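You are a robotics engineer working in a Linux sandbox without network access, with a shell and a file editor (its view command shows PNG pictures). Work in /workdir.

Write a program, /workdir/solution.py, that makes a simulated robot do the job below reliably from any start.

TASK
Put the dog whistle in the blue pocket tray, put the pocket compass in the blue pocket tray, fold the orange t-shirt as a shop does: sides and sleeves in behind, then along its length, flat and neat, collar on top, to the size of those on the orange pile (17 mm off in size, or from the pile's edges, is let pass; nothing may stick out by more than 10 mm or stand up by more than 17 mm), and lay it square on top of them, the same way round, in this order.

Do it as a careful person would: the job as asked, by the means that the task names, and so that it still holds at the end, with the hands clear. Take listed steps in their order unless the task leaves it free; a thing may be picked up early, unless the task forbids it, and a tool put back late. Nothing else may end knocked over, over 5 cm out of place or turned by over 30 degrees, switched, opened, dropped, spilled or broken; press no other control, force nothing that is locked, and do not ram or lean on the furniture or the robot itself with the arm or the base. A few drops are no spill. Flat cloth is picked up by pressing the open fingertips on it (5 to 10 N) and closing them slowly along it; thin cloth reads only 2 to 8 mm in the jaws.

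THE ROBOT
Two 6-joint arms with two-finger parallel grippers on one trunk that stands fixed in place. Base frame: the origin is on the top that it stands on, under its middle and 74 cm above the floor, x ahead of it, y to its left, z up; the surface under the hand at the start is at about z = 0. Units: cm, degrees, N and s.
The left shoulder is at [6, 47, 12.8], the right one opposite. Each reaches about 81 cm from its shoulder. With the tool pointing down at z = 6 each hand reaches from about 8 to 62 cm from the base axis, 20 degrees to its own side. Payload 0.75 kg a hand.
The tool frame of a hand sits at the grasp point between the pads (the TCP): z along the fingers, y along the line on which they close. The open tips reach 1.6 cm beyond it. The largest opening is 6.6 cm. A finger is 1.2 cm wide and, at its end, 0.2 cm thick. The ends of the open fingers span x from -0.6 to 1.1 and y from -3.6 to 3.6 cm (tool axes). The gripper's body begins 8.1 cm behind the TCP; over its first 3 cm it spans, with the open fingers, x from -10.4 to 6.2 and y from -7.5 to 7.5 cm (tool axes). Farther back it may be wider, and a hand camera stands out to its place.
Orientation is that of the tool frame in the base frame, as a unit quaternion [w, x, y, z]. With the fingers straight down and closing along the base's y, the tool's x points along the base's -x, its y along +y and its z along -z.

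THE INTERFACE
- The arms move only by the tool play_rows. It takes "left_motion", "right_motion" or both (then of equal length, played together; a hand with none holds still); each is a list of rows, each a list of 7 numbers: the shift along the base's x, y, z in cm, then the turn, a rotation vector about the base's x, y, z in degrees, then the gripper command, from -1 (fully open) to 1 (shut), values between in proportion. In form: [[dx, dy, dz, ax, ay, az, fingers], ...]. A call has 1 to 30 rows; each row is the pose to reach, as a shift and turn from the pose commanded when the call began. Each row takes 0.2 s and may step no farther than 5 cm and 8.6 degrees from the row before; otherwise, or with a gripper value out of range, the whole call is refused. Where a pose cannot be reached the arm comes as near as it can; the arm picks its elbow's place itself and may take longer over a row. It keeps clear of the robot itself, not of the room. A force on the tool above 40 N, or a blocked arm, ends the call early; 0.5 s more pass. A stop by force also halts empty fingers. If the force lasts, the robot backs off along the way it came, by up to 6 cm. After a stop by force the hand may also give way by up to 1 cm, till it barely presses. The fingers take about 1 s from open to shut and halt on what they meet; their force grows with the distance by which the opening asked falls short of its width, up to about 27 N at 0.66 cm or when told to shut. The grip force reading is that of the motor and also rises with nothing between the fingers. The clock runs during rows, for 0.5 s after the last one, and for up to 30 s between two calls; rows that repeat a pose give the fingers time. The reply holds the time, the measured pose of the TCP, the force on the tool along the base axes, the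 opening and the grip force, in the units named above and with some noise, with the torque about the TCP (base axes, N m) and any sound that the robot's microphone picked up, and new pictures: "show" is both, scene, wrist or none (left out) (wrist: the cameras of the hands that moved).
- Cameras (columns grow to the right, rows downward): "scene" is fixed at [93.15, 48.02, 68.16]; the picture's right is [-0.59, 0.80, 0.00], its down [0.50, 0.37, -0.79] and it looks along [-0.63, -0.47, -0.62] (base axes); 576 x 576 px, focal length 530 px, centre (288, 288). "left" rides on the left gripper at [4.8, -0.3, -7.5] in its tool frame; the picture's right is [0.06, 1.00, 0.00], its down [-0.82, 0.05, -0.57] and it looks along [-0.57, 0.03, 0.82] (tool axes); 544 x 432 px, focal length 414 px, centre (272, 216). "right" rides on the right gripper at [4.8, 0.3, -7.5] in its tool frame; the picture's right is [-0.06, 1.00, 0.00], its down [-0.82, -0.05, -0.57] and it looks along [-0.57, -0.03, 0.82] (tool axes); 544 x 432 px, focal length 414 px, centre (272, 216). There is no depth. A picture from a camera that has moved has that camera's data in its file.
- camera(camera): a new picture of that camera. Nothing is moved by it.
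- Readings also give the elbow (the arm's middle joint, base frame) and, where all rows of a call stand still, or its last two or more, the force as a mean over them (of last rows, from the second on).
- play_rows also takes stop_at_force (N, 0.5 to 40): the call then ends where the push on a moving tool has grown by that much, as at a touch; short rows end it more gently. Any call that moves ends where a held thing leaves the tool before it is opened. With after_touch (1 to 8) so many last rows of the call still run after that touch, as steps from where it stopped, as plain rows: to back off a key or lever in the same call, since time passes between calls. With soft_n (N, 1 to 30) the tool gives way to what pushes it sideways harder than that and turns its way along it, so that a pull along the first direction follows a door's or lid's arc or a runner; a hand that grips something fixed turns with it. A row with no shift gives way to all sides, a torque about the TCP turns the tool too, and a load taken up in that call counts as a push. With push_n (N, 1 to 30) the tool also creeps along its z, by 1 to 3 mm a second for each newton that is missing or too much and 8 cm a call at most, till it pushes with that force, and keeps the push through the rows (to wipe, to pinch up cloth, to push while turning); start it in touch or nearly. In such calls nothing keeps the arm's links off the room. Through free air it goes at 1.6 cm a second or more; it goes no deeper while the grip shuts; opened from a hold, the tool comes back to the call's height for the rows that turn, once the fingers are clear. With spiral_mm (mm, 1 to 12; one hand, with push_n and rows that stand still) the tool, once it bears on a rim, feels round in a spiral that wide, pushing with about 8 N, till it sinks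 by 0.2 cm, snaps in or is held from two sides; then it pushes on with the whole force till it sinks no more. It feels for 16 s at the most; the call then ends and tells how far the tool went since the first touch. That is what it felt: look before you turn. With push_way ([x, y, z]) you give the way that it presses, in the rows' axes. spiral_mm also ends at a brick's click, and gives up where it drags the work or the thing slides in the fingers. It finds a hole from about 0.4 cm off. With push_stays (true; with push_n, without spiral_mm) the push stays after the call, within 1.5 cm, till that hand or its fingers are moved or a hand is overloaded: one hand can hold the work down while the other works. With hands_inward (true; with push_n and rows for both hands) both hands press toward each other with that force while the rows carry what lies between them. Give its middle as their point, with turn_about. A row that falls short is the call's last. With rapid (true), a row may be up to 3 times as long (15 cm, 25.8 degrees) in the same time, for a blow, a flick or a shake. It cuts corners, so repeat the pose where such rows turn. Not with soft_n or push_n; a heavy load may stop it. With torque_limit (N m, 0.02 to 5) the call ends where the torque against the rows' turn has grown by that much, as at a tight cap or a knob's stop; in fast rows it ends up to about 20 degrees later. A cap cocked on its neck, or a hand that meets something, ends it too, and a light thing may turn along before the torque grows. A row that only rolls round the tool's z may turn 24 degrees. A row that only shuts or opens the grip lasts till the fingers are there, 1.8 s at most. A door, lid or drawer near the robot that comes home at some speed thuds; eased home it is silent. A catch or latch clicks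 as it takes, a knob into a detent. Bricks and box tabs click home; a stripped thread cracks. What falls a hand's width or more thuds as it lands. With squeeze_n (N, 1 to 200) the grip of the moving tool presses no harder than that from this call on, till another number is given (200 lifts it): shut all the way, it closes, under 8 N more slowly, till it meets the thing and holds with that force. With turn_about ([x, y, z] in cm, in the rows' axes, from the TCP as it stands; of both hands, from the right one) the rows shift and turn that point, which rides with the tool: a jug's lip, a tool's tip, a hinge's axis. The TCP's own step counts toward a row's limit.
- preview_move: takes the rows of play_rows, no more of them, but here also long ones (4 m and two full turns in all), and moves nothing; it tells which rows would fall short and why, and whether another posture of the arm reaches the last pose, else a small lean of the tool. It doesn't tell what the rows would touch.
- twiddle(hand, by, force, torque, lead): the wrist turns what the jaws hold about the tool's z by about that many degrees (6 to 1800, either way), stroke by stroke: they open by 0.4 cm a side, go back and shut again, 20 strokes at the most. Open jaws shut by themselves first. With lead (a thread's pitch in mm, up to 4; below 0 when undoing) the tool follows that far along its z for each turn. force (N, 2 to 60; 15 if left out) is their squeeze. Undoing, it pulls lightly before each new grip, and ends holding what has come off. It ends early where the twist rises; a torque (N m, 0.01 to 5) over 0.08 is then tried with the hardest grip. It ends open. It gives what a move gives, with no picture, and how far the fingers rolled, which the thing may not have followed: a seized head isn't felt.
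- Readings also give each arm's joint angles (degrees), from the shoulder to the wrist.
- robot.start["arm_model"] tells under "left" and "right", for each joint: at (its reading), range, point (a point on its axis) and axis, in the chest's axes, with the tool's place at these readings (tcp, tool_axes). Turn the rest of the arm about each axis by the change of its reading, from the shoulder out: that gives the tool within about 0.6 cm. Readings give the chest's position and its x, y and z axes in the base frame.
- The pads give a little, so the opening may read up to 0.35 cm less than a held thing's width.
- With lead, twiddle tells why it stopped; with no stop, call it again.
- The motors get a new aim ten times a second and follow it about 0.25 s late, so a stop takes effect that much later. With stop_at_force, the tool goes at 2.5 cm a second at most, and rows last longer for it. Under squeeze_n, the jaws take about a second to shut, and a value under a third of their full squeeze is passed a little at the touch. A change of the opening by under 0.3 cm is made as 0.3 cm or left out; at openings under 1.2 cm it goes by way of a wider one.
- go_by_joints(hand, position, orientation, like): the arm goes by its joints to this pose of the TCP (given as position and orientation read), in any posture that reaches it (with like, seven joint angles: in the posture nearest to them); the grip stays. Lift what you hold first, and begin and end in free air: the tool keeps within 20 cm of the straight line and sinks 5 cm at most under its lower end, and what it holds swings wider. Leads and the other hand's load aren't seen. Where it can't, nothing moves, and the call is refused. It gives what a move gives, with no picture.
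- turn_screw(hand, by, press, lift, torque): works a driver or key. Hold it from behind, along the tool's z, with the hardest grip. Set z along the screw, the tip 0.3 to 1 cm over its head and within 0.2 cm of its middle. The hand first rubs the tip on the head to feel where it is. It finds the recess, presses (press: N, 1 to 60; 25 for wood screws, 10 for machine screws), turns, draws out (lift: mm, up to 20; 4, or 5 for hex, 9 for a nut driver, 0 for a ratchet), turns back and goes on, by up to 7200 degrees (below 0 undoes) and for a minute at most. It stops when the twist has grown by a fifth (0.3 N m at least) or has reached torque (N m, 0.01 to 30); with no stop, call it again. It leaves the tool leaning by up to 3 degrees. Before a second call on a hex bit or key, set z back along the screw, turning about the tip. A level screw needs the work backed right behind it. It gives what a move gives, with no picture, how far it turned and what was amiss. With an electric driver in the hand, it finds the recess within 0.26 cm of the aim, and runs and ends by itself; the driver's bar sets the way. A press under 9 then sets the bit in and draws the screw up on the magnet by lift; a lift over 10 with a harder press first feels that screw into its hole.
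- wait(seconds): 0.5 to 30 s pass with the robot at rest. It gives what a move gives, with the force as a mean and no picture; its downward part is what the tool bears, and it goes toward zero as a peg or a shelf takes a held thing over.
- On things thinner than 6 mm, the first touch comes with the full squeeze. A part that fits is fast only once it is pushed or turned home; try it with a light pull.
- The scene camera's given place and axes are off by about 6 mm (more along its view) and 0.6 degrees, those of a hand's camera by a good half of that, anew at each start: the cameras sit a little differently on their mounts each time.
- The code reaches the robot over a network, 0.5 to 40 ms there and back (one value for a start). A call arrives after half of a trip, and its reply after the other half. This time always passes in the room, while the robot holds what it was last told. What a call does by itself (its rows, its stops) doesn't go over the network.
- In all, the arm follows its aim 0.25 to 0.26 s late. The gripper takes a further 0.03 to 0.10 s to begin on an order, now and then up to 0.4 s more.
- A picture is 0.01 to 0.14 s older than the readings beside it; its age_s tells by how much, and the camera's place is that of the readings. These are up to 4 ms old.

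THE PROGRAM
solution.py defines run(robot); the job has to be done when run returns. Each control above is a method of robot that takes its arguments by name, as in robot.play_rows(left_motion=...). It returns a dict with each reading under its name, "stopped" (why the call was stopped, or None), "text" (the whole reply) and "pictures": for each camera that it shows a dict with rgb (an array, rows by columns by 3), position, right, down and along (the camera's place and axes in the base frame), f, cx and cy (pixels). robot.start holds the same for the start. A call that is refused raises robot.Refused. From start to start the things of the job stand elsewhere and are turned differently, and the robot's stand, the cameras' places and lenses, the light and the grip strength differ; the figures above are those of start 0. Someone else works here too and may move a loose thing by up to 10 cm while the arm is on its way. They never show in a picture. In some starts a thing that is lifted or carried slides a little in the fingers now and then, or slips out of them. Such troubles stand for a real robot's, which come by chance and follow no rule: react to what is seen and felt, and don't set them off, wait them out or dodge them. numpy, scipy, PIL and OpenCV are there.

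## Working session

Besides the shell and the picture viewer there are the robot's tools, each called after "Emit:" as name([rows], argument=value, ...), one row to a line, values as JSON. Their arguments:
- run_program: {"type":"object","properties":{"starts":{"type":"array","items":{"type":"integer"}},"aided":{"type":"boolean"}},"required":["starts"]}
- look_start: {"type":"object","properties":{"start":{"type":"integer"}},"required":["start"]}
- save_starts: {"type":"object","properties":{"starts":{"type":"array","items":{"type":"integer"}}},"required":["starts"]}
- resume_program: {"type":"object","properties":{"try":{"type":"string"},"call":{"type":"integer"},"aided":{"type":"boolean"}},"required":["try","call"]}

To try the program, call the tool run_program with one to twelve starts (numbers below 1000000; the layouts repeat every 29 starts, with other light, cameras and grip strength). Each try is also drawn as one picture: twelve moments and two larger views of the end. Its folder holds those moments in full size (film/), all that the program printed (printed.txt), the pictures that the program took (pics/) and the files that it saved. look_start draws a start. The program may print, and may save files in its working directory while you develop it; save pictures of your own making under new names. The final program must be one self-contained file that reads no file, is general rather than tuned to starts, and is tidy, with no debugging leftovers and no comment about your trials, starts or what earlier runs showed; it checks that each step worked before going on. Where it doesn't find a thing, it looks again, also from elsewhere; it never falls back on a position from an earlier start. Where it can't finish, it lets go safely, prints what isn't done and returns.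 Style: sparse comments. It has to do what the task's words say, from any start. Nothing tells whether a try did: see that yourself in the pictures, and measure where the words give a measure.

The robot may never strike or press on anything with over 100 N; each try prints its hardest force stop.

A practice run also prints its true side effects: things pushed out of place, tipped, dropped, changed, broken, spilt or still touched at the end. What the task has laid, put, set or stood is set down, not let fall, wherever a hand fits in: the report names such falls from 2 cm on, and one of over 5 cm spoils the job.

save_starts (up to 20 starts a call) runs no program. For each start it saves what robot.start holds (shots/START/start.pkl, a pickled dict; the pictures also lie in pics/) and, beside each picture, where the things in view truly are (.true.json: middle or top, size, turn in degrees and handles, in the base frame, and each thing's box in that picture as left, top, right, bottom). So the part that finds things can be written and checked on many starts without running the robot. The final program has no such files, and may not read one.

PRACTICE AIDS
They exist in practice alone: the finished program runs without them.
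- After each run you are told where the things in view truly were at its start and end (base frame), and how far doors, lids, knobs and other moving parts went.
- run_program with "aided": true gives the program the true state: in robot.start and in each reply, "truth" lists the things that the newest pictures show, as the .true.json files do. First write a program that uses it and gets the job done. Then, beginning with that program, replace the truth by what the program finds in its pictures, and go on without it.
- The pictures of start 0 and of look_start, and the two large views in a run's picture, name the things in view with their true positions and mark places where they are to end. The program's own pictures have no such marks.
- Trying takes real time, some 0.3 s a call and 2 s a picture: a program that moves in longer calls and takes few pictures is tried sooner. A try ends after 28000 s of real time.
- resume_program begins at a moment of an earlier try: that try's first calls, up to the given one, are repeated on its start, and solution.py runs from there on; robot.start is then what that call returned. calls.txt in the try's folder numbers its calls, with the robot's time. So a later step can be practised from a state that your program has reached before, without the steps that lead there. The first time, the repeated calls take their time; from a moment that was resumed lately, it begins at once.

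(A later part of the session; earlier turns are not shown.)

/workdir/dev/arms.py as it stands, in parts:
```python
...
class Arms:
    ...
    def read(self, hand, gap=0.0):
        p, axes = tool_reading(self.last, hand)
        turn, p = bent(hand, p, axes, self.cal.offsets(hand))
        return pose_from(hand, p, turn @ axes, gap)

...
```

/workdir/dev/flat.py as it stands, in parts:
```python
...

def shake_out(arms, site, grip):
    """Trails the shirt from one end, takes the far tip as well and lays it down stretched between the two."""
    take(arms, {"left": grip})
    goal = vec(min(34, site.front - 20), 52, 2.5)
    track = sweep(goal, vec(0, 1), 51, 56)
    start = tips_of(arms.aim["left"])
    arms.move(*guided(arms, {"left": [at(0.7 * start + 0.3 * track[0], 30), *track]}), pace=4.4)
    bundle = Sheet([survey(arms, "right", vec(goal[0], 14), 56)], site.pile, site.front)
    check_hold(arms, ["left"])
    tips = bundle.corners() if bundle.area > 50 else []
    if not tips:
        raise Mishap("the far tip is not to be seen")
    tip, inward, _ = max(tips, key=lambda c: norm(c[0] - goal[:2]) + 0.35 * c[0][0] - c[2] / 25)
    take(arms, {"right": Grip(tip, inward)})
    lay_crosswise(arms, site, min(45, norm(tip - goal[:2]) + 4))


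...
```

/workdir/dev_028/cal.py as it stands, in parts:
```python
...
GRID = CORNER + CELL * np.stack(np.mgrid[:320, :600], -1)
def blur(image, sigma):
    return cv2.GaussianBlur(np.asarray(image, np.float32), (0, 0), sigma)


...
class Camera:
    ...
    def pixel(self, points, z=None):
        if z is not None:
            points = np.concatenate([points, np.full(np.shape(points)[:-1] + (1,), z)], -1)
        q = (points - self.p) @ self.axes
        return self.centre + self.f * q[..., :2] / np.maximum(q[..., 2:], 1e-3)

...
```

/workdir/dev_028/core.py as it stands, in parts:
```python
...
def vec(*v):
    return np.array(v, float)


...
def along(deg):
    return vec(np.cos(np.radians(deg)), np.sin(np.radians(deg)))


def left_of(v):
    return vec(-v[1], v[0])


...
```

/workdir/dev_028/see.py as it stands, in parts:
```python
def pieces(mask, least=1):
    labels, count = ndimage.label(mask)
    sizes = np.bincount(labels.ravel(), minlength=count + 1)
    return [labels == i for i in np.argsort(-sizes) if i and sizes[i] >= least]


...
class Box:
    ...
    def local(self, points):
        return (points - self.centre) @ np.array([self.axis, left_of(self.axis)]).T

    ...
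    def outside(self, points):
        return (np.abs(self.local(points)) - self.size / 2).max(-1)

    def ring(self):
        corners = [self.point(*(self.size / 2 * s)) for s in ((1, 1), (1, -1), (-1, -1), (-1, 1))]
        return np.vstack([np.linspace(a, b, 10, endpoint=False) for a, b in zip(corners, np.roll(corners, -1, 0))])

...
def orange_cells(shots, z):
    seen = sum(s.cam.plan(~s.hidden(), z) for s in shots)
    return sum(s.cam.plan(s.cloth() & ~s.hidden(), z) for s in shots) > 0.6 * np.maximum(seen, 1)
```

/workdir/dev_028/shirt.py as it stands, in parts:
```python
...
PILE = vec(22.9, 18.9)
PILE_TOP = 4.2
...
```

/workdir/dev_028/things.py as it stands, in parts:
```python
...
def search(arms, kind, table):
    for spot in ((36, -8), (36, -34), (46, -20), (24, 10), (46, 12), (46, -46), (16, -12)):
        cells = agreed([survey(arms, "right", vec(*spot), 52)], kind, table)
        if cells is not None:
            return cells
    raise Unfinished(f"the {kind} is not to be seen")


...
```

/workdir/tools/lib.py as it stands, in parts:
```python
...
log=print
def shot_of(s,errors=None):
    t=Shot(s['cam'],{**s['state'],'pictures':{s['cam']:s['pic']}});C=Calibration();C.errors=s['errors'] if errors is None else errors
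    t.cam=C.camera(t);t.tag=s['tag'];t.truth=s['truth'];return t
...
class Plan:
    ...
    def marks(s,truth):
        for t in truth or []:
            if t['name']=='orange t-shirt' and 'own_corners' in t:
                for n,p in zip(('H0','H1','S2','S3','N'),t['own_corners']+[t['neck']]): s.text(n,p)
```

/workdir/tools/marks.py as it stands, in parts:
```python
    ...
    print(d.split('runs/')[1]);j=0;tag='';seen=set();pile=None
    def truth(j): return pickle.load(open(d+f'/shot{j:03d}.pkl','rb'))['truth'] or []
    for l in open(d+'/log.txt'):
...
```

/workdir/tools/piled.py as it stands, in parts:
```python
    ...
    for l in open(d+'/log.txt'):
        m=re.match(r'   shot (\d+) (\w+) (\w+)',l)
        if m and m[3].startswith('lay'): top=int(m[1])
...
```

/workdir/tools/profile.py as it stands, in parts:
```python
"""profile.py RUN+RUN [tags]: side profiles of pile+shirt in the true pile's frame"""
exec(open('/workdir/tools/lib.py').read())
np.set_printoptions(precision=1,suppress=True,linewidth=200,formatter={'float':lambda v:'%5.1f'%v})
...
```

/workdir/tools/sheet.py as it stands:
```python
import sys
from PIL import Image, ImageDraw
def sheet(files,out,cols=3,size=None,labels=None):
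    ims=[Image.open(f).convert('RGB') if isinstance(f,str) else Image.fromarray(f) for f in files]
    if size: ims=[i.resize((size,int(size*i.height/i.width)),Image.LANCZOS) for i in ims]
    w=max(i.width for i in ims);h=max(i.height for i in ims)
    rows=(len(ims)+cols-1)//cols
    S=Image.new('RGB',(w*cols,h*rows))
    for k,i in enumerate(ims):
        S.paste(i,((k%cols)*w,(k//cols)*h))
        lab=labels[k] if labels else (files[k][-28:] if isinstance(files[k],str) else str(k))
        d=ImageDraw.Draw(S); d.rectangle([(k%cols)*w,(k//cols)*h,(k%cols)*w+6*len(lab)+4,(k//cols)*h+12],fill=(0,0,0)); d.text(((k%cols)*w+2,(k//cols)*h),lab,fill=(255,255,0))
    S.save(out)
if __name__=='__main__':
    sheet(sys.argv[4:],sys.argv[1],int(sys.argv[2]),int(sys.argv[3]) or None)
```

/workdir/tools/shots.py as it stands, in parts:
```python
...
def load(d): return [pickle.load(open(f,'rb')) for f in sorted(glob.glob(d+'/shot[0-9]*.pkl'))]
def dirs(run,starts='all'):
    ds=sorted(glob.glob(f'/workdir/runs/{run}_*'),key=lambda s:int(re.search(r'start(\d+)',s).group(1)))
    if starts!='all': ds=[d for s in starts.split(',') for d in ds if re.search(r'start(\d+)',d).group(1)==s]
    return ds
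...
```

Emit:
run_program(starts=[33,35,36,48,57,71,100,81,76,72,59,61], aided=true)

```text
start 33: the program ran to its end; ended at 1103 s after 472 calls; force stops 0; side effects: none; picture: runs/029_start33/film.png
truly, at the start (base frame, cm): dog whistle middle [58.1, -20.3, 0.9], turned 118.0 degrees; blue pocket tray top [52.1, -33.8, 0.4], turned 87.0 degrees; pocket compass middle [36.9, -5.8, 0.9], turned 46.0 degrees; orange t-shirt middle [38.7, 21.7, 2.2], its own corners (two of the hem, then the upper outer ends) [[43.2, 20.8, 0.1], [39.0, 23.2, 2.2], [48.4, 17.3, 0.3], [39.9, 29.7, 0.1]], the middle of its top edge [30.9, 11.7, 0.4], 24% lying open; folded orange t-shirt middle [30.5, -39.7, 3.1], turned 66.0 degrees; folded orange t-shirt middle [29.6, -40.1, 1.0], turned 63.0 degrees
truly, at the end (base frame, cm): dog whistle middle [51.6, -37.1, 1.3], turned -170.0 degrees; blue pocket tray top [52.1, -33.8, 0.4], turned 87.0 degrees; pocket compass middle [51.8, -31.0, 1.3], turned 6.0 degrees; orange t-shirt middle [31.7, -38.2, 5.5], its own corners (two of the hem, then the upper outer ends) [[21.9, -41.7, 4.9], [24.7, -31.7, 4.6], [26.4, -38.6, 6.4], [31.7, -38.0, 6.8]], the middle of its top edge [21.7, -37.0, 4.4], 26% lying open; folded orange t-shirt middle [30.3, -38.2, 3.1], turned 80.0 degrees; folded orange t-shirt middle [29.4, -38.2, 1.0], turned 77.0 degrees; pocket tray middle [52.1, -33.8, 1.4], turned 87.0 degrees

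start 35: the program ran to its end; ended at 802 s after 345 calls; force stops 0; side effects: none; picture: runs/029_start35/film.png
truly, at the start (base frame, cm): dog whistle middle [43.5, 3.5, 0.9], turned 128.0 degrees; blue pocket tray top [46.1, -23.2, 0.4], turned 100.0 degrees; pocket compass middle [51.3, 3.5, 0.9], turned 173.0 degrees; orange t-shirt middle [44.0, 38.2, 2.2], its own corners (two of the hem, then the upper outer ends) [[47.1, 34.8, 0.1], [45.2, 39.2, 2.2], [49.2, 28.8, 0.3], [49.8, 43.8, 0.1]], the middle of its top edge [31.8, 34.8, 0.4], 24% lying open; folded orange t-shirt middle [23.9, -28.1, 3.1], turned 70.0 degrees; folded orange t-shirt middle [23.0, -28.4, 1.0], turned 68.0 degrees; pocket tray middle [46.1, -23.2, 1.4], turned 100.0 degrees
truly, at the end (base frame, cm): dog whistle middle [46.5, -26.8, 1.3], turned -41.0 degrees; blue pocket tray top [46.2, -23.2, 0.4], turned 100.0 degrees; pocket compass middle [45.6, -19.8, 1.3], turned -173.0 degrees; orange t-shirt middle [24.8, -26.0, 5.4], its own corners (two of the hem, then the upper outer ends) [[14.5, -28.8, 4.6], [18.5, -20.7, 4.9], [20.7, -25.2, 6.1], [20.5, -21.2, 6.5]], the middle of its top edge [14.1, -22.2, 4.3], 28% lying open; folded orange t-shirt middle [24.1, -25.7, 3.1], turned 77.0 degrees; folded orange t-shirt middle [24.1, -26.9, 1.0], turned 75.0 degrees; pocket tray middle [46.2, -23.2, 1.4], turned 100.0 degrees

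start 36: the program ran to its end; ended at 1047 s after 451 calls; force stops 0; side effects: none; picture: runs/029_start36/film.png
truly, at the start (base frame, cm): dog whistle middle [46.4, 1.2, 0.9], turned -124.0 degrees; blue pocket tray top [53.6, -26.4, 0.4], turned 83.0 degrees; pocket compass middle [27.1, 3.9, 0.9], turned -15.0 degrees; orange t-shirt middle [38.7, 33.3, 2.2], its own corners (two of the hem, then the upper outer ends) [[43.3, 33.3, 0.1], [38.6, 34.9, 2.2], [49.0, 30.8, 0.3], [38.4, 41.4, 0.1]], the middle of its top edge [32.8, 22.1, 0.4], 24% lying open; folded orange t-shirt middle [31.5, -28.2, 3.1], turned 60.0 degrees; folded orange t-shirt middle [30.7, -28.5, 1.0], turned 57.0 degrees
truly, at the end (base frame, cm): dog whistle middle [52.9, -30.1, 1.3], turned -179.0 degrees; blue pocket tray top [53.7, -27.0, 0.4], turned 82.0 degrees; pocket compass middle [54.1, -23.8, 1.3], turned -55.0 degrees; orange t-shirt middle [31.8, -25.9, 5.5], its own corners (two of the hem, then the upper outer ends) [[24.4, -26.4, 5.0], [26.7, -20.1, 4.9], [28.6, -26.9, 5.5], [26.3, -21.6, 6.1]], the middle of its top edge [20.2, -22.3, 4.1], 27% lying open; folded orange t-shirt middle [31.2, -26.5, 3.1], turned 77.0 degrees; folded orange t-shirt middle [30.4, -26.3, 1.0], turned 73.0 degrees; pocket tray middle [53.7, -27.0, 1.4], turned 82.0 degrees

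start 48: the program ran to its end; ended at 944 s after 400 calls; force stops 0; side effects: none; picture: runs/029_start48/film.png
truly, at the start (base frame, cm): dog whistle middle [55.5, -7.2, 0.9], turned 27.0 degrees; blue pocket tray top [54.5, -31.5, 0.4], turned 95.0 degrees; pocket compass middle [39.9, 7.2, 0.9], turned 159.0 degrees; orange t-shirt middle [33.5, 33.7, 2.2], its own corners (two of the hem, then the upper outer ends) [[38.0, 32.7, 0.1], [33.8, 35.2, 2.2], [43.1, 29.2, 0.3], [34.8, 41.7, 0.1]], the middle of its top edge [25.6, 23.8, 0.4], 24% lying open; folded orange t-shirt middle [29.5, -28.0, 3.1], turned 120.0 degrees; folded orange t-shirt middle [28.9, -28.5, 1.0], turned 118.0 degrees
truly, at the end (base frame, cm): dog whistle middle [55.1, -34.6, 1.3], turned 32.0 degrees; blue pocket tray top [54.5, -31.5, 0.4], turned 95.0 degrees; pocket compass middle [54.4, -27.9, 1.3], turned 169.0 degrees; orange t-shirt middle [31.6, -26.9, 5.5], its own corners (two of the hem, then the upper outer ends) [[24.2, -33.0, 4.4], [22.6, -23.3, 5.0], [31.9, -30.6, 6.1], [26.3, -24.2, 6.1]], the middle of its top edge [21.4, -30.4, 4.3], 26% lying open; folded orange t-shirt middle [29.7, -27.3, 3.1], turned 104.0 degrees; folded orange t-shirt middle [28.8, -28.6, 1.0], turned 101.0 degrees; pocket tray middle [54.5, -31.5, 1.4], turned 95.0 degrees

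start 57: the program ran to its end; ended at 937 s after 403 calls; force stops 0; side effects: none; picture: runs/029_start57/film.png
truly, at the start (base frame, cm): dog whistle middle [35.0, -24.8, 0.9], turned 19.0 degrees; blue pocket tray top [52.1, -44.9, 0.4], turned 84.0 degrees; pocket compass middle [48.8, -7.7, 0.9], turned 159.0 degrees; orange t-shirt middle [33.4, 15.6, 2.2], its own corners (two of the hem, then the upper outer ends) [[37.6, 13.6, 0.1], [34.1, 17.1, 2.2], [41.7, 8.9, 0.3], [36.7, 23.1, 0.1]], the middle of its top edge [23.3, 8.0, 0.4], 24% lying open; folded orange t-shirt middle [31.2, -45.0, 3.1], turned 88.0 degrees; folded orange t-shirt middle [30.2, -45.1, 1.0], turned 86.0 degrees; pocket tray middle [52.1, -44.9, 1.4], turned 84.0 degrees
truly, at the end (base frame, cm): dog whistle middle [51.8, -48.4, 1.3], turned 18.0 degrees; blue pocket tray top [52.1, -44.9, 0.4], turned 84.0 degrees; pocket compass middle [52.4, -41.7, 1.3], turned 52.0 degrees; orange t-shirt middle [32.7, -44.0, 5.4], its own corners (two of the hem, then the upper outer ends) [[23.6, -46.4, 5.0], [24.2, -40.0, 4.8], [30.9, -45.6, 6.2], [27.9, -40.1, 6.0]], the middle of its top edge [21.0, -44.9, 4.3], 27% lying open; folded orange t-shirt middle [31.4, -43.5, 3.1], turned 87.0 degrees; folded orange t-shirt middle [30.4, -44.3, 1.0], turned 85.0 degrees; pocket tray middle [52.1, -44.9, 1.4], turned 84.0 degrees

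start 71: the program ran to its end; ended at 317 s after 142 calls; force stops 1, the hardest at 40 N; side effects: none; picture: runs/029_start71/film.png
truly, at the start (base frame, cm): dog whistle middle [39.9, -5.5, 0.9], turned 146.0 degrees; blue pocket tray top [28.1, -37.1, 0.4], turned 85.0 degrees; pocket compass middle [19.1, -3.7, 0.9], turned 53.0 degrees; orange t-shirt middle [26.8, 31.5, 2.2], its own corners (two of the hem, then the upper outer ends) [[31.4, 31.2, 0.1], [26.9, 33.1, 2.2], [37.0, 28.3, 0.3], [27.2, 39.6, 0.1]], the middle of its top edge [20.2, 20.7, 0.4], 24% lying open; folded orange t-shirt middle [6.3, -24.0, 3.1], turned 85.0 degrees; folded orange t-shirt middle [5.3, -23.9, 1.0], turned 83.0 degrees; pocket tray middle [28.1, -37.1, 1.4], turned 85.0 degrees
truly, at the end (base frame, cm): dog whistle middle [27.5, -40.4, 1.3], turned -174.0 degrees; blue pocket tray top [28.1, -37.1, 0.4], turned 85.0 degrees; pocket compass middle [28.5, -34.3, 1.3], turned 2.0 degrees; orange t-shirt middle [42.4, -2.3, 1.1], its own corners (two of the hem, then the upper outer ends) [[49.5, -7.1, -0.9], [50.5, -2.6, 1.5], [46.1, -3.1, 1.5], [46.6, 0.5, 0.8]], the middle of its top edge [48.9, -3.6, -6.6], 22% lying open; pocket tray middle [28.1, -37.1, 1.4], turned 85.0 degrees; folded orange t-shirt middle [6.7, -22.5, 3.1], turned 85.0 degrees; folded orange t-shirt middle [5.7, -22.3, 1.0], turned 82.0 degrees
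Stopped: an arm was stopped.
Not done: folding the t-shirt and laying it square on the pile.

start 100: the program ran to its end; ended at 422 s after 185 calls; force stops 0; side effects: none; picture: runs/029_start100/film.png
truly, at the start (base frame, cm): dog whistle middle [39.9, -5.5, 0.9], turned 146.0 degrees; blue pocket tray top [28.1, -37.1, 0.4], turned 85.0 degrees; pocket compass middle [19.1, -3.7, 0.9], turned 53.0 degrees; orange t-shirt middle [26.8, 31.5, 2.2], its own corners (two of the hem, then the upper outer ends) [[31.4, 31.2, 0.1], [26.9, 33.1, 2.2], [37.0, 28.3, 0.3], [27.2, 39.6, 0.1]], the middle of its top edge [20.2, 20.7, 0.4], 24% lying open; pocket tray middle [28.1, -37.1, 1.4], turned 85.0 degrees; folded orange t-shirt middle [6.3, -24.0, 3.1], turned 85.0 degrees; folded orange t-shirt middle [5.3, -23.9, 1.0], turned 83.0 degrees
truly, at the end (base frame, cm): dog whistle middle [27.7, -39.9, 1.3], turned 180.0 degrees; blue pocket tray top [28.1, -37.1, 0.4], turned 85.0 degrees; pocket compass middle [28.2, -33.7, 1.3], turned 105.0 degrees; orange t-shirt middle [6.8, -23.3, 5.5], its own corners (two of the hem, then the upper outer ends) [[0.2, -25.6, 4.8], [0.5, -18.7, 4.6], [3.5, -25.5, 5.2], [1.8, -22.9, 6.1]], the middle of its top edge [-4.6, -21.7, 4.4], 26% lying open; pocket tray middle [28.1, -37.1, 1.4], turned 85.0 degrees; folded orange t-shirt middle [6.8, -23.5, 3.1], turned 86.0 degrees; folded orange t-shirt middle [5.8, -23.4, 1.0], turned 83.0 degrees

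start 81: the program ran to its end; ended at 878 s after 364 calls; force stops 0; side effects: none; picture: runs/029_start81/film.png
truly, at the start (base frame, cm): dog whistle middle [26.1, -2.5, 0.9], turned 99.0 degrees; blue pocket tray top [36.6, -21.3, 0.4], turned 102.0 degrees; pocket compass middle [14.8, 8.3, 0.9], turned -13.0 degrees; orange t-shirt middle [31.5, 35.8, 2.2], its own corners (two of the hem, then the upper outer ends) [[35.5, 33.5, 0.1], [32.2, 37.2, 2.2], [39.3, 28.5, 0.3], [35.2, 43.0, 0.1]], the middle of its top edge [20.9, 28.8, 0.4], 24% lying open; pocket tray middle [36.6, -21.3, 1.4], turned 102.0 degrees; folded orange t-shirt middle [11.2, -21.4, 3.1], turned 108.0 degrees; folded orange t-shirt middle [10.3, -22.5, 1.0], turned 105.0 degrees
truly, at the end (base frame, cm): dog whistle middle [37.6, -24.0, 1.3], turned 41.0 degrees; blue pocket tray top [36.6, -21.3, 0.4], turned 102.0 degrees; pocket compass middle [36.1, -18.2, 1.3], turned -33.0 degrees; orange t-shirt middle [11.8, -20.2, 5.4], its own corners (two of the hem, then the upper outer ends) [[4.8, -23.8, 5.4], [4.6, -15.3, 4.9], [8.1, -23.5, 5.7], [6.4, -16.5, 6.2]], the middle of its top edge [0.3, -20.1, 4.2], 28% lying open; folded orange t-shirt middle [11.9, -21.2, 3.1], turned 89.0 degrees; folded orange t-shirt middle [11.0, -21.2, 1.0], turned 87.0 degrees; pocket tray middle [36.6, -21.3, 1.4], turned 102.0 degrees

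start 76: the program ran to its end; ended at 1224 s after 517 calls; force stops 0; side effects: none; picture: runs/029_start76/film.png
truly, at the start (base frame, cm): dog whistle middle [33.5, -15.6, 0.9], turned 95.0 degrees; blue pocket tray top [53.0, -32.0, 0.4], turned 92.0 degrees; pocket compass middle [47.1, -4.9, 0.9], turned -13.0 degrees; orange t-shirt middle [37.9, 30.6, 2.2], its own corners (two of the hem, then the upper outer ends) [[42.1, 28.9, 0.1], [38.4, 32.1, 2.2], [46.5, 24.4, 0.3], [40.7, 38.2, 0.1]], the middle of its top edge [28.2, 22.4, 0.4], 24% lying open; folded orange t-shirt middle [30.7, -37.2, 3.1], turned 102.0 degrees; folded orange t-shirt middle [29.7, -38.4, 1.0], turned 99.0 degrees; pocket tray middle [53.0, -32.0, 1.4], turned 92.0 degrees
truly, at the end (base frame, cm): dog whistle middle [53.0, -35.0, 1.3], turned 25.0 degrees; blue pocket tray top [53.0, -32.0, 0.4], turned 92.0 degrees; pocket compass middle [53.0, -29.0, 1.3], turned 5.0 degrees; orange t-shirt middle [31.5, -35.3, 5.4], its own corners (two of the hem, then the upper outer ends) [[24.7, -37.0, 4.6], [24.1, -29.2, 4.3], [27.9, -38.4, 5.3], [27.4, -30.5, 6.5]], the middle of its top edge [19.3, -35.5, 4.3], 27% lying open; folded orange t-shirt middle [30.8, -35.4, 3.1], turned 94.0 degrees; folded orange t-shirt middle [29.6, -36.2, 1.0], turned 91.0 degrees; pocket tray middle [53.0, -32.0, 1.4], turned 92.0 degrees
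Stopped: the t-shirt lies on the pile, but 0.7 mm farther out than is let pass.
Not done: folding the t-shirt and laying it square on the pile.

start 72: the program ran to its end; ended at 472 s after 208 calls; force stops 0; side effects: none; picture: runs/029_start72/film.png
truly, at the start (base frame, cm): dog whistle middle [32.5, -3.0, 0.9], turned 153.0 degrees; blue pocket tray top [40.1, -37.0, 0.4], turned 120.0 degrees; pocket compass middle [30.6, 7.0, 0.9], turned 103.0 degrees; orange t-shirt middle [34.6, 36.1, 2.2], its own corners (two of the hem, then the upper outer ends) [[39.1, 35.2, 0.1], [34.9, 37.7, 2.2], [44.3, 31.7, 0.3], [35.8, 44.1, 0.1]], the middle of its top edge [26.8, 26.1, 0.4], 24% lying open; folded orange t-shirt middle [16.5, -22.5, 3.1], turned 73.0 degrees; folded orange t-shirt middle [15.5, -22.7, 1.0], turned 71.0 degrees; pocket tray middle [40.1, -37.0, 1.4], turned 120.0 degrees
truly, at the end (base frame, cm): dog whistle middle [41.4, -38.7, 1.3], turned 160.0 degrees; blue pocket tray top [40.1, -37.0, 0.4], turned 120.0 degrees; pocket compass middle [38.7, -34.0, 1.3], turned 144.0 degrees; orange t-shirt middle [18.5, -21.3, 5.5], its own corners (two of the hem, then the upper outer ends) [[7.3, -23.0, 4.9], [10.4, -14.8, 5.6], [14.7, -24.3, 5.3], [14.5, -16.4, 5.5]], the middle of its top edge [8.1, -21.3, 5.1], 25% lying open; pocket tray middle [40.1, -37.0, 1.4], turned 120.0 degrees; folded orange t-shirt middle [16.9, -20.3, 3.1], turned 77.0 degrees; folded orange t-shirt middle [15.9, -20.3, 1.0], turned 74.0 degrees

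start 59: the program ran to its end; ended at 837 s after 364 calls; force stops 0; side effects: none; picture: runs/029_start59/film.png
truly, at the start (base frame, cm): dog whistle middle [38.3, -20.3, 0.9], turned 29.0 degrees; blue pocket tray top [53.9, -47.3, 0.4], turned 95.0 degrees; pocket compass middle [45.4, -15.8, 0.9], turned 99.0 degrees; orange t-shirt middle [32.9, 16.7, 2.2], its own corners (two of the hem, then the upper outer ends) [[36.9, 14.5, 0.1], [33.6, 18.1, 2.2], [40.8, 9.6, 0.3], [36.5, 24.0, 0.1]], the middle of its top edge [22.4, 9.5, 0.4], 24% lying open; folded orange t-shirt middle [32.8, -49.3, 3.1], turned 95.0 degrees; folded orange t-shirt middle [31.6, -50.0, 1.0], turned 93.0 degrees
truly, at the end (base frame, cm): dog whistle middle [54.1, -51.3, 1.3], turned -40.0 degrees; blue pocket tray top [53.9, -47.3, 0.4], turned 95.0 degrees; pocket compass middle [53.6, -44.2, 1.3], turned 49.0 degrees; orange t-shirt middle [34.4, -48.5, 5.4], its own corners (two of the hem, then the upper outer ends) [[25.7, -54.5, 4.6], [26.5, -46.0, 4.9], [31.2, -54.2, 5.4], [31.3, -42.8, 5.7]], the middle of its top edge [22.6, -49.6, 4.3], 27% lying open; folded orange t-shirt middle [33.7, -48.4, 3.1], turned 94.0 degrees; folded orange t-shirt middle [32.5, -49.2, 1.0], turned 91.0 degrees; pocket tray middle [53.9, -47.3, 1.4], turned 95.0 degrees

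start 61: the program ran to its end; ended at 442 s after 195 calls; force stops 0; side effects: none; picture: runs/029_start61/film.png
truly, at the start (base frame, cm): dog whistle middle [34.3, -31.4, 0.9], turned -172.0 degrees; blue pocket tray top [53.2, -45.6, 0.4], turned 96.0 degrees; pocket compass middle [43.5, -10.2, 0.9], turned -25.0 degrees; orange t-shirt middle [39.5, 13.8, 2.2], its own corners (two of the hem, then the upper outer ends) [[43.9, 12.7, 0.1], [39.8, 15.3, 2.2], [48.9, 8.8, 0.3], [41.2, 21.7, 0.1]], the middle of its top edge [31.1, 4.3, 0.4], 24% lying open; folded orange t-shirt middle [31.7, -48.0, 3.1], turned 101.0 degrees; folded orange t-shirt middle [30.6, -49.3, 1.0], turned 98.0 degrees; pocket tray middle [53.2, -45.6, 1.4], turned 96.0 degrees
truly, at the end (base frame, cm): dog whistle middle [53.4, -47.9, 1.3], turned 147.0 degrees; blue pocket tray top [53.2, -45.6, 0.4], turned 96.0 degrees; pocket compass middle [52.8, -42.4, 1.3], turned -115.0 degrees; orange t-shirt middle [32.8, -47.4, 5.5], its own corners (two of the hem, then the upper outer ends) [[24.7, -51.8, 4.9], [25.0, -43.6, 6.2], [28.9, -48.6, 4.7], [27.7, -45.9, 6.6]], the middle of its top edge [22.1, -49.1, 4.3], 27% lying open; folded orange t-shirt middle [32.0, -47.2, 3.1], turned 93.0 degrees; folded orange t-shirt middle [30.9, -47.7, 1.0], turned 90.0 degrees; pocket tray middle [53.2, -45.6, 1.4], turned 96.0 degrees
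```

```bash
cd /workdir/runs; for k in 33 35 36 48 57 71 100 81 76 72 59 61; do echo "== $k"; grep "^\* t=" 029_start$k/log.txt | grep -E "shake_out|lay_by|fetch|fold_|lay_on|misfit|take_off|as_(half|strip|packet).*None|FAILED" | sed -E 's/^\* t=([0-9]+)\.[0-9] (\w+).*(->|FAILED)(.*)/\1:\2\3\4/; s/-> None//; s/lay_by_//; s/shake_out/sh/; s/fold_//' | tr '\n' ' '; echo; done
```

```text
== 33
126:sh 196:sh 248:hem 280:right 315:left 348:length 399:lay_on_pile 424:misfit-> 0.2 434:take_off 488:sh 549:hem 582:right 614:left 642:length 692:lay_on_pile 716:misfit-> 0.1 727:take_off 780:shFAILED a hand has too little cloth in it 805:sh 855:hem 890:hem 927:right 956:left 983:length 1028:lay_on_pile 1051:misfit-> 0.0 1089:misfit-> -0.5 
== 35
138:sh 195:hem 228:right 263:left 297:length 344:lay_on_pile 370:misfit-> 0.5 380:take_off 433:sh 491:cuffs 522:sh 583:hem 614:right 646:left 675:length 724:lay_on_pile 748:misfit-> 1.0 787:misfit-> -0.1 
== 36
127:sh 197:hem 229:right 263:left 295:length 345:lay_on_pile 369:misfit-> 0.2 379:take_off 429:sh 484:hem 517:hem 551:right 583:left 616:length 661:lay_on_pile 683:misfit-> 0.9 693:take_off 743:sh 801:cuffs 832:hem 864:right 895:left 924:length 971:lay_on_pile 994:misfit-> -0.2 1033:misfit-> -0.3 
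== 48
75:pick_upFAILED the hand is empty 151:sh 214:cuffs 246:shFAILED an arm was stopped 279:shFAILED the cloth is out of reach 333:sh 389:hem 419:right 454:left 485:length 536:lay_on_pile 562:misfit-> 0.1 572:take_off 622:shFAILED the cloth is out of reach 663:sh 713:hem 748:right 778:left 810:length 860:lay_on_pile 890:misfit-> -0.3 929:misfit-> -0.1 
== 57
96:pick_upFAILED the hand is empty 153:sh 214:cuffs 243:hem 282:right 314:left 344:length 394:lay_on_pile 418:misfit-> 0.9 428:take_off 488:shFAILED the cloth is out of reach 530:shFAILED the cloth is out of reach 573:shFAILED the cloth is out of reach 625:sh 677:cuffs 704:hem 736:right 769:left 802:length 854:lay_on_pile 879:misfit-> -0.0 922:misfit-> -0.2 
== 71
122:sh 181:hem 217:right 245:left 270:length 305:slide_pileFAILED an arm was stopped 305:bring_pileFAILED an arm was stopped 
== 100
120:sh 190:hem 226:right 254:left 280:length 336:lay_on_pile 362:misfit-> -0.4 407:misfit-> -0.7 
== 81
124:sh 188:hem 220:right 248:left 274:length 328:lay_on_pile 353:misfit-> -0.6 391:misfit-> -0.0 410:take_off 461:shFAILED the cloth is out of reach 509:sh 568:sh 625:cuffs 656:hem 689:right 717:left 742:length 789:lay_on_pile 817:misfit-> -0.1 863:misfit-> -0.6 
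== 76
98:pick_upFAILED the hand is empty 148:sh 206:hem 237:right 271:left 307:length 362:lay_on_pile 386:misfit-> 0.8 396:take_off 450:sh 509:sh 562:hem 604:shFAILED a hand has too little cloth in it 653:cuffsFAILED a hand has too little cloth in it 679:cuffs 712:sh 768:hem 798:hem 831:sh 887:sh 939:sh 985:cuffs 1012:hem 1041:right 1070:left 1101:length 1146:lay_on_pile 1170:misfit-> -0.2 1210:misfit-> 0.1 
== 72
127:sh 188:cuffs 217:hem 248:hem 283:right 316:left 347:length 396:lay_on_pile 422:misfit-> -0.7 458:misfit-> -0.5 
== 59
132:sh 192:hem 226:right 257:left 288:length 342:lay_on_pile 365:misfit-> 0.8 376:take_off 431:sh 486:sh 541:sh 597:hem 636:right 668:left 700:length 753:lay_on_pile 778:misfit-> -0.2 823:misfit-> -0.5 
== 61
127:sh 188:cuffs 218:hem 249:right 276:left 306:length 358:lay_on_pile 382:misfit-> -0.3 427:misfit-> -0.1 
```

```bash
cd /workdir; cat > tools/lays.py <<'E'
"""lays.py OUT COLS RUN STARTS [piled|back|all] : every misfit look, with its parts"""
exec(open('/workdir/tools/lib.py').read())
np.set_printoptions(precision=1,suppress=True,linewidth=200,formatter={'float':lambda v:'%5.1f'%v})
out,cols,run,starts=sys.argv[1:5];which=sys.argv[5] if len(sys.argv)>5 else 'piled';ims=[];labs=[];px=float(os.environ.get('PX',.085))
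def nums(s): return np.array([float(x) for x in s.split()])
def parts(shots,pile):
    halves=[]
    for shot,side in zip(shots,(1,-1)):
        cells = [c for c in pieces(orange_cells([shot], PILE_TOP + 0.8), 200) if pile.outside(GRID[c]).min() < 8]
        half = pile.local(GRID[sum(cells, np.zeros(GRID.shape[:2], bool))]) * (1, side);halves.append(half[half[:,1]>0])
    cloth = np.vstack([halves[0], halves[1] * (1, -1), (0, 0)])
    edges = [[half[np.abs(half[:, 0] - ahead) < 0.5, 1].max(initial=0) for ahead in range(-8, 10)] for half in halves]
    return np.array([cloth[:,0].min(),cloth[:,0].max(),cloth[:,1].max(),-cloth[:,1].min(),np.ptp(cloth[:,1]),*(max(edge) - np.median(edge) for edge in edges)])
for d in dirs(run,starts):
    last=[]
    for l in open(d+'/log.txt'):
        m=re.match(r'   shot (\d+) (\w+) (\w+)',l)
        if m: last=(last+[(int(m[1]),m[3])])[-2:]
        m=re.search(r't=(\S+) misfit Box\(\[([^]]*)\] (-?\d+) \[([^]]*)\]\) -> (\S+)',l)
        if not m or which not in ('all',last[-1][1]): continue
        seen=Box(nums(m[2]),along(float(m[3])),PILE)
        g=[pickle.load(open(d+f'/shot{j:03d}.pkl','rb')) for j,_ in last];sh=[shot_of(s) for s in g]
        T=[t for s in g for t in s['truth'] or [] if t['name']=='orange t-shirt']
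        P={round(t['centre'][2]):Box(vec(*t['centre'][:2]),along(t['yaw']-90),PILE) for s in g for t in s['truth'] or [] if t['name'].startswith('folded')}
        box=P.get(3,seen)
        lab=d.split('start')[-1]+f" t{float(m[1]):.0f} {last[-1][1]} {m[5]}"+(f" top {T[0]['top_z']-4.2:.1f}" if T else '')
        print(f'{lab:32}','seen',parts(sh,seen),'true',parts(sh,box)[:4])
        a,b=np.meshgrid(np.arange(13.5,-14,-px),np.arange(12.5,-12.5,-px),indexing='ij')
        G=box.centre+a[...,None]*box.axis+b[...,None]*left_of(box.axis)
        im=[cv2.remap(s.rgb,*np.moveaxis(s.cam.pixel(G,5.4).astype(np.float32),-1,0),cv2.INTER_CUBIC) for s in sh]
        im=np.where((b>0)[...,None],*im).astype(np.float32)
        im=np.uint8(np.clip(im+1.5*(blur(im,1.2)-blur(im,10)),0,255)).copy()
        uv=lambda p:tuple(np.int32(((12.5,13.5)-box.local(np.asarray(p)[:2])[::-1])/px))
        cv2.polylines(im,[np.array([uv(p) for p in box.ring()])],True,(255,255,255))
        if T:
            for n,p in zip('HHSSN',T[0]['own_corners']+[T[0]['neck']]): cv2.putText(im,n,tuple(np.add(uv(p),(-4,4))),0,.4,(0,0,0))
        ims.append(im);labs.append(lab)
contact(ims,out,int(cols),None,labs)
E
OMP_NUM_THREADS=1 python tools/lays.py view/a.png 6 029 33,35,36,48,57,100,81,76,72,59,61 piled
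```

```text
33 t424 piled 0.2 top 3.7        seen [-10.8  11.2  10.3  10.5  20.8   0.6   0.1] true [-10.6  11.4  11.1   9.9]
33 t717 piled 0.1 top 4.1        seen [-12.2  11.0  10.3  10.4  20.7   1.1   0.2] true [-12.0  11.1  10.7   9.8]
33 t1051 piled 0.0 top 4.0       seen [-11.4  11.4  10.1  10.6  20.6   0.6   0.1] true [-11.1  11.7  10.9   9.8]
35 t370 piled 0.5 top 4.0        seen [-11.3  11.9   9.9  11.2  21.1   0.6   0.1] true [-10.5  12.8  10.4  10.7]
35 t748 piled 1.0 top 3.9        seen [-11.9  11.2  10.9  10.6  21.6   0.9   0.1] true [-11.1  11.9  10.8  10.8]
36 t369 piled 0.2 top 4.1        seen [-11.2  11.7  10.2  10.6  20.8   0.6   0.2] true [-10.7  12.3  11.1   9.6]
36 t684 piled 0.9 top 3.8        seen [-12.6  10.9  11.3  10.3  21.6   0.9   0.1] true [-12.2  11.2  12.0   9.5]
36 t994 piled -0.2 top 4.0       seen [-12.7  10.9  10.0  10.5  20.5   0.7   0.3] true [-12.2  11.5  10.9   9.6]
48 t562 piled 0.1 top 3.7        seen [-10.9  11.0  10.1  10.6  20.7   0.6   0.1] true [-10.3  11.5  10.8   9.9]
48 t891 piled -0.3 top 4.1       seen [-11.0  11.5   8.9  10.6  19.6   0.1   0.2] true [-10.5  12.0   9.6   9.9]
57 t419 piled 0.9 top 4.4        seen [-11.2  10.9  10.7  10.8  21.6   0.8   0.2] true [-11.1  11.1  11.3  10.4]
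57 t879 piled -0.0 top 3.9       seen [-11.4  11.2   8.9  11.0  19.8   0.4   0.2] true [-11.1  11.5   9.2  10.6]
100 t362 piled -0.4 top 4.4      seen [-11.9  11.3   9.8  10.5  20.3   0.7   0.2] true [-12.3  10.9  10.2   9.8]
81 t354 piled -0.6 top 4.4       seen [-11.4  11.1   8.8  10.2  19.0   0.4   0.0] true [-10.9  11.6   9.2   9.8]
81 t817 piled -0.1 top 3.6       seen [-12.5  11.0  10.2  10.3  20.5   0.5   0.0] true [-12.1  11.4  10.6   9.9]
76 t386 piled 0.8 top 3.9        seen [-11.5  11.2  10.5  10.9  21.5   0.7   0.2] true [-12.2  10.7  11.4  10.0]
76 t1170 piled -0.2 top 3.9      seen [-12.8  11.1   9.5  10.8  20.3   0.6   0.2] true [-13.3  10.7  10.3  10.1]
72 t422 piled -0.7 top 4.0       seen [-11.4  11.5   8.9  10.2  19.2   0.2   0.1] true [-11.4  11.6   9.2   9.9]
59 t366 piled 0.8 top 3.8        seen [-11.8  10.7  10.8  10.6  21.4   0.9   0.2] true [-11.6  11.0  11.3  10.1]
59 t779 piled -0.2 top 3.6       seen [-11.9  11.1   9.2  10.7  19.9   0.4   0.1] true [-11.9  11.1   9.7  10.2]
61 t382 piled -0.3 top 4.3       seen [-10.3  10.9   9.0  10.7  19.7   0.4   0.2] true [-10.3  11.1   9.5  10.0]
```

```bash
cd /workdir; tail -42 runs/029_start71/log.txt | cut -c1-230
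```

```text
 t=259.1 r=1306 move l p=[45.7 -1.2  2.4] e=[-0.3  0.   0.2] tr=[ 1.1 -0.8  0.4] F=[-0. -1.  7.] w=0.34 | r p=[15.7  1.3  2.5] e=[ 0.1 -0.3  0.2] tr=[1.2 0.5 1.3] F=[-1.  3.  4.] w=0.29
 t=262.1 r=1355 move l p=[45.  -2.3  9.7] e=[-0.5 -0.  -1.5] tr=[ 1.3 -0.8  0.9] F=[ 1.  1. -6.] w=1.85 | r p=[14.9  0.2 10.6] e=[ 0.1 -0.5 -0.7] tr=[1.2 0.7 1.6] F=[ 0. -1. -7.] w=1.8
* t=245.0 fold_left Sheet(area 857 ink 0) Lie([55.8 -2.8] 177) -> None
 t=264.8 r=1359 move l p=[17.7  4.9 44.3] e=[-0.2  0.2  0.1] tr=[ 1.4 -0.9  0.9] F=[ 2. -2. -4.] w=6.58 | r p=[ 23.5 -40.2  31.9] e=[-0.5 -0.2 -0.1] tr=[1.4 0.8 1.6] F=[-7. -0. -9.] w=6.58
   shot 25 left left1 t=265.8
 t=268.9 r=1366 move l p=[23.5 41.6 32.3] e=[-0.5 -0.4  0.3] tr=[ 1.6 -0.7  0.8] F=[ 6. -1.  7.] w=6.58 | r p=[ 9.4 -1.9 40.3] e=[ 0.6 -0.6 -0.2] tr=[1.2 1.1 1.7] F=[ -0. -10. -10.] w=6.58
   shot 26 right left1 t=270.0
* t=262.1 look_over [33. -1.] 56 1.0 -> Sheet(area 584 ink 0)
*    lie Lie([32.  33.2] 264) match 0.35 hem 0.79 Box([30.7 -1.9] 174 [36.6 17.5])
   shirt {'centre': [35.5, -2.2, 0.5], 'size': None, 'yaw': None, 'own_corners': [[13.3, -0.3, 1.5], [15.9, 0.1, 0.6], [47.0, -4.3, 1.7], [47.5, -0.6, 0.5]], 'neck': [49.0, -4.8, -7.3], 'lies_open': 0.43, 'top_z': 4.4}
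   pile [6.1, -24.3, 3.1] 87.0
* t=270.0 as_strip Sheet(area 584 ink 0) -> Box([34.4 -2. ] 176 [43.6 17. ])
 t=276.8 r=1380 move l p=[14.4  6.4  4.6] e=[0.1 0.4 0.1] tr=[ 1.6 -0.9  0.7] F=[ 1. -1.  5.] w=4.01 | r p=[12.9 -6.9  4.9] e=[-0.1 -0.   0.4] tr=[1.2 1.1 1.7] F=[2. 2. 6.] w=4.03
 t=278.2 r=1383 settle l p=[14.3  5.9  4.2] e=[-0.1 -0.2 -0.3] tr=[ 1.7 -1.6  0.7] F=[-3. 10.  1.] w=4.01 | r p=[12.9 -6.9  4.5] e=[-0.1 -0.1  0. ] tr=[1.4 1.2 1.7] F=[-1. -2.  4.] w=4.03
 t=280.5 r=1406 push l p=[16.1  5.   2.1] e=[0. 0. 0.] tr=[ 1.7 -1.6  0.7] F=[-6.  7.  9.] w=0.38 | r p=[14.6 -6.5  2.2] e=[0. 0. 0.] tr=[1.4 1.2 1.7] F=[-4. -4.  8.] w=0.31
 t=281.9 r=1423 move l p=[14.2  6.5  3.6] e=[ 0.2  0.5 -0.2] tr=[ 1.7 -1.6  0.7] F=[  4. -13.  -4.] w=0.36 | r p=[13.  -7.4  3.7] e=[ 0.3 -0.6  0. ] tr=[1.4 1.2 1.7] F=[ 4. 12. -4.] w=0.29
 t=283.4 r=1436 settle l p=[13.9  6.   4. ] e=[-0.1 -0.   0.2] tr=[ 1.7 -2.4  0.7] F=[-1.  7. -3.] w=0.36 | r p=[12.5 -6.6  4.3] e=[-0.1  0.2  0.6] tr=[1.3 2.3 1.7] F=[ -1. -10.   1.] w=0.29
 t=288.1 r=1476 move l p=[49.   3.   3.3] e=[ 0.1 -0.2 -0.2] tr=[ 1.7 -2.4  0.7] F=[-0. -2.  4.] w=0.36 | r p=[48.9 -9.3  3.2] e=[ 0.1  0.3 -0.2] tr=[1.3 2.3 1.7] F=[-17. -10.   1.] w=0.29
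 t=291.1 r=1510 move l p=[51.   3.1 11.1] e=[ 0.2 -0.1 -1.3] tr=[ 1.6 -2.4  1.2] F=[-0.  0. -7.] w=1.75 | r p=[50.9 -9.2 11.3] e=[ 0.2  0.6 -1.1] tr=[1.2 2.  2.1] F=[-2. -1. -7.] w=1.78
* t=270.0 fold_length Sheet(area 584 ink 0) Box([34.4 -2. ] 176 [43.6 17. ]) -> None
 t=293.9 r=1519 move l p=[39.   3.9 36.2] e=[ 0.  -0.3 -0.3] tr=[ 1.6 -2.3  1.3] F=[ 1. -3. -4.] w=6.58 | r p=[ 23.5 -39.9  32.4] e=[-0.5  0.1  0.4] tr=[1.4 2.  2. ] F=[6. 4. 6.] w=6.6
   shot 27 left length1 t=294.9
 t=299.3 r=1526 move l p=[23.8 41.7 32.5] e=[-0.2 -0.3  0.5] tr=[ 1.7 -2.1  1.1] F=[ 7. -3.  6.] w=6.58 | r p=[36.7 -2.3 36.6] e=[0.1 0.1 0.1] tr=[1.4 1.9 2. ] F=[-10. -13. -10.] w=6.6
   shot 28 right length1 t=300.4
* t=291.1 look_over [43. -1.] 46 1.5 -> Sheet(area 273 ink 0)
*    lie Lie([51.9 31.6] 264) match 0.31 hem 0.77 Box([40.6 -2.1] 87 [18.  16.4])
   shirt {'centre': [42.4, -2.3, 1.1], 'size': None, 'yaw': None, 'own_corners': [[49.5, -7.1, -0.9], [50.5, -2.6, 1.5], [46.1, -3.1, 1.5], [46.6, 0.5, 0.8]], 'neck': [48.9, -3.6, -6.6], 'lies_open': 0.22, 'top_z': 4.4}
* t=300.4 as_packet Sheet(area 273 ink 0) -> Box([43.6 -2. ] 177 [21.9 17.6])
 t=301.6 r=1530 move l p=[23.8 41.9 32.2] e=[-0.2 -0.1  0.2] tr=[ 1.8 -2.1  1. ] F=[ 7. -2.  8.] w=6.58
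 t=304.0 r=1533 move r p=[  7.1 -24.4  35.8] e=[0.3 0.1 0.7] tr=[1.2 1.9 1.7] F=[3. 4. 6.] w=6.6
   shot 29 right length1 t=305.0
* t=301.6 see_pile Box([  6.8 -24.3] -5 [22.9 18.9]) -> Box([  6.6 -24.5] -3 [22.9 18.9])
 t=310.1 r=1542 move l p=[23.7 42.  32.2] e=[-0.3  0.   0.2] tr=[ 1.9 -2.1  0.9] F=[ 4. -2.  5.] w=6.58 | r p=[  6.6 -24.5   8.7] e=[-0.1  0.1  0.1] tr=[1.3 1.9 1.6] F=[-0.  1.  5.] w=6.6
 t=312.3 r=1548 push r p=[  7.3 -22.5   5.3] e=[0. 0. 0.] tr=[0. 0. 0.] F=[ 4. 11.  4.] w=6.55
   STOP stopped in row 8 (right hand): the force on the tool passed its limit at 40 N (the readings are from after the stop); the commanded pose is now the measured one
* t=305.0 slide_pile Box([  6.6 -24.5] -3 [22.9 18.9]) Box([18.4 -0.7] -5 [22.9 18.9]) (Box([ 28.3 -37.1] 85 [15.1 10.1]) Box([43.6 -2. ] 177 [21.9 17.6])) FAILED an arm was stopped
* t=305.0 bring_pile Box([  6.6 -24.5] -3 [22.9 18.9]) Box([18.4 -0.7] -5 [22.9 18.9]) (Box([ 28.3 -37.1] 85 [15.1 10.1]) Box([43.6 -2. ] 177 [21.9 17.6])) FAILED an arm was stopped
 t=313.4 r=1551 move l p=[23.7 42.  32.2] e=[-0.3  0.   0.2] tr=[ 2.  -2.1  0.9] F=[-2.  2. -2.] w=6.58
 t=314.1 r=1553 move l p=[23.8 42.  32.2] e=[-0.2  0.   0.2] tr=[ 2.1 -2.1  0.8] F=[-2. -1.  1.] w=6.58
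 t=315.8 r=1556 move r p=[  7.  -22.9  14.5] e=[-0.3 -0.3  0.5] tr=[ 0.1  0.1 -0.2] F=[-0.  2. -8.] w=6.6
 t=317.1 r=1558 move r p=[ 23.6 -40.4  31.6] e=[-0.4 -0.4 -0.4] tr=[ 0.3  0.3 -0. ] F=[-6. -2. -8.] w=6.6
* t=312.3 give_up_hold -> None
```

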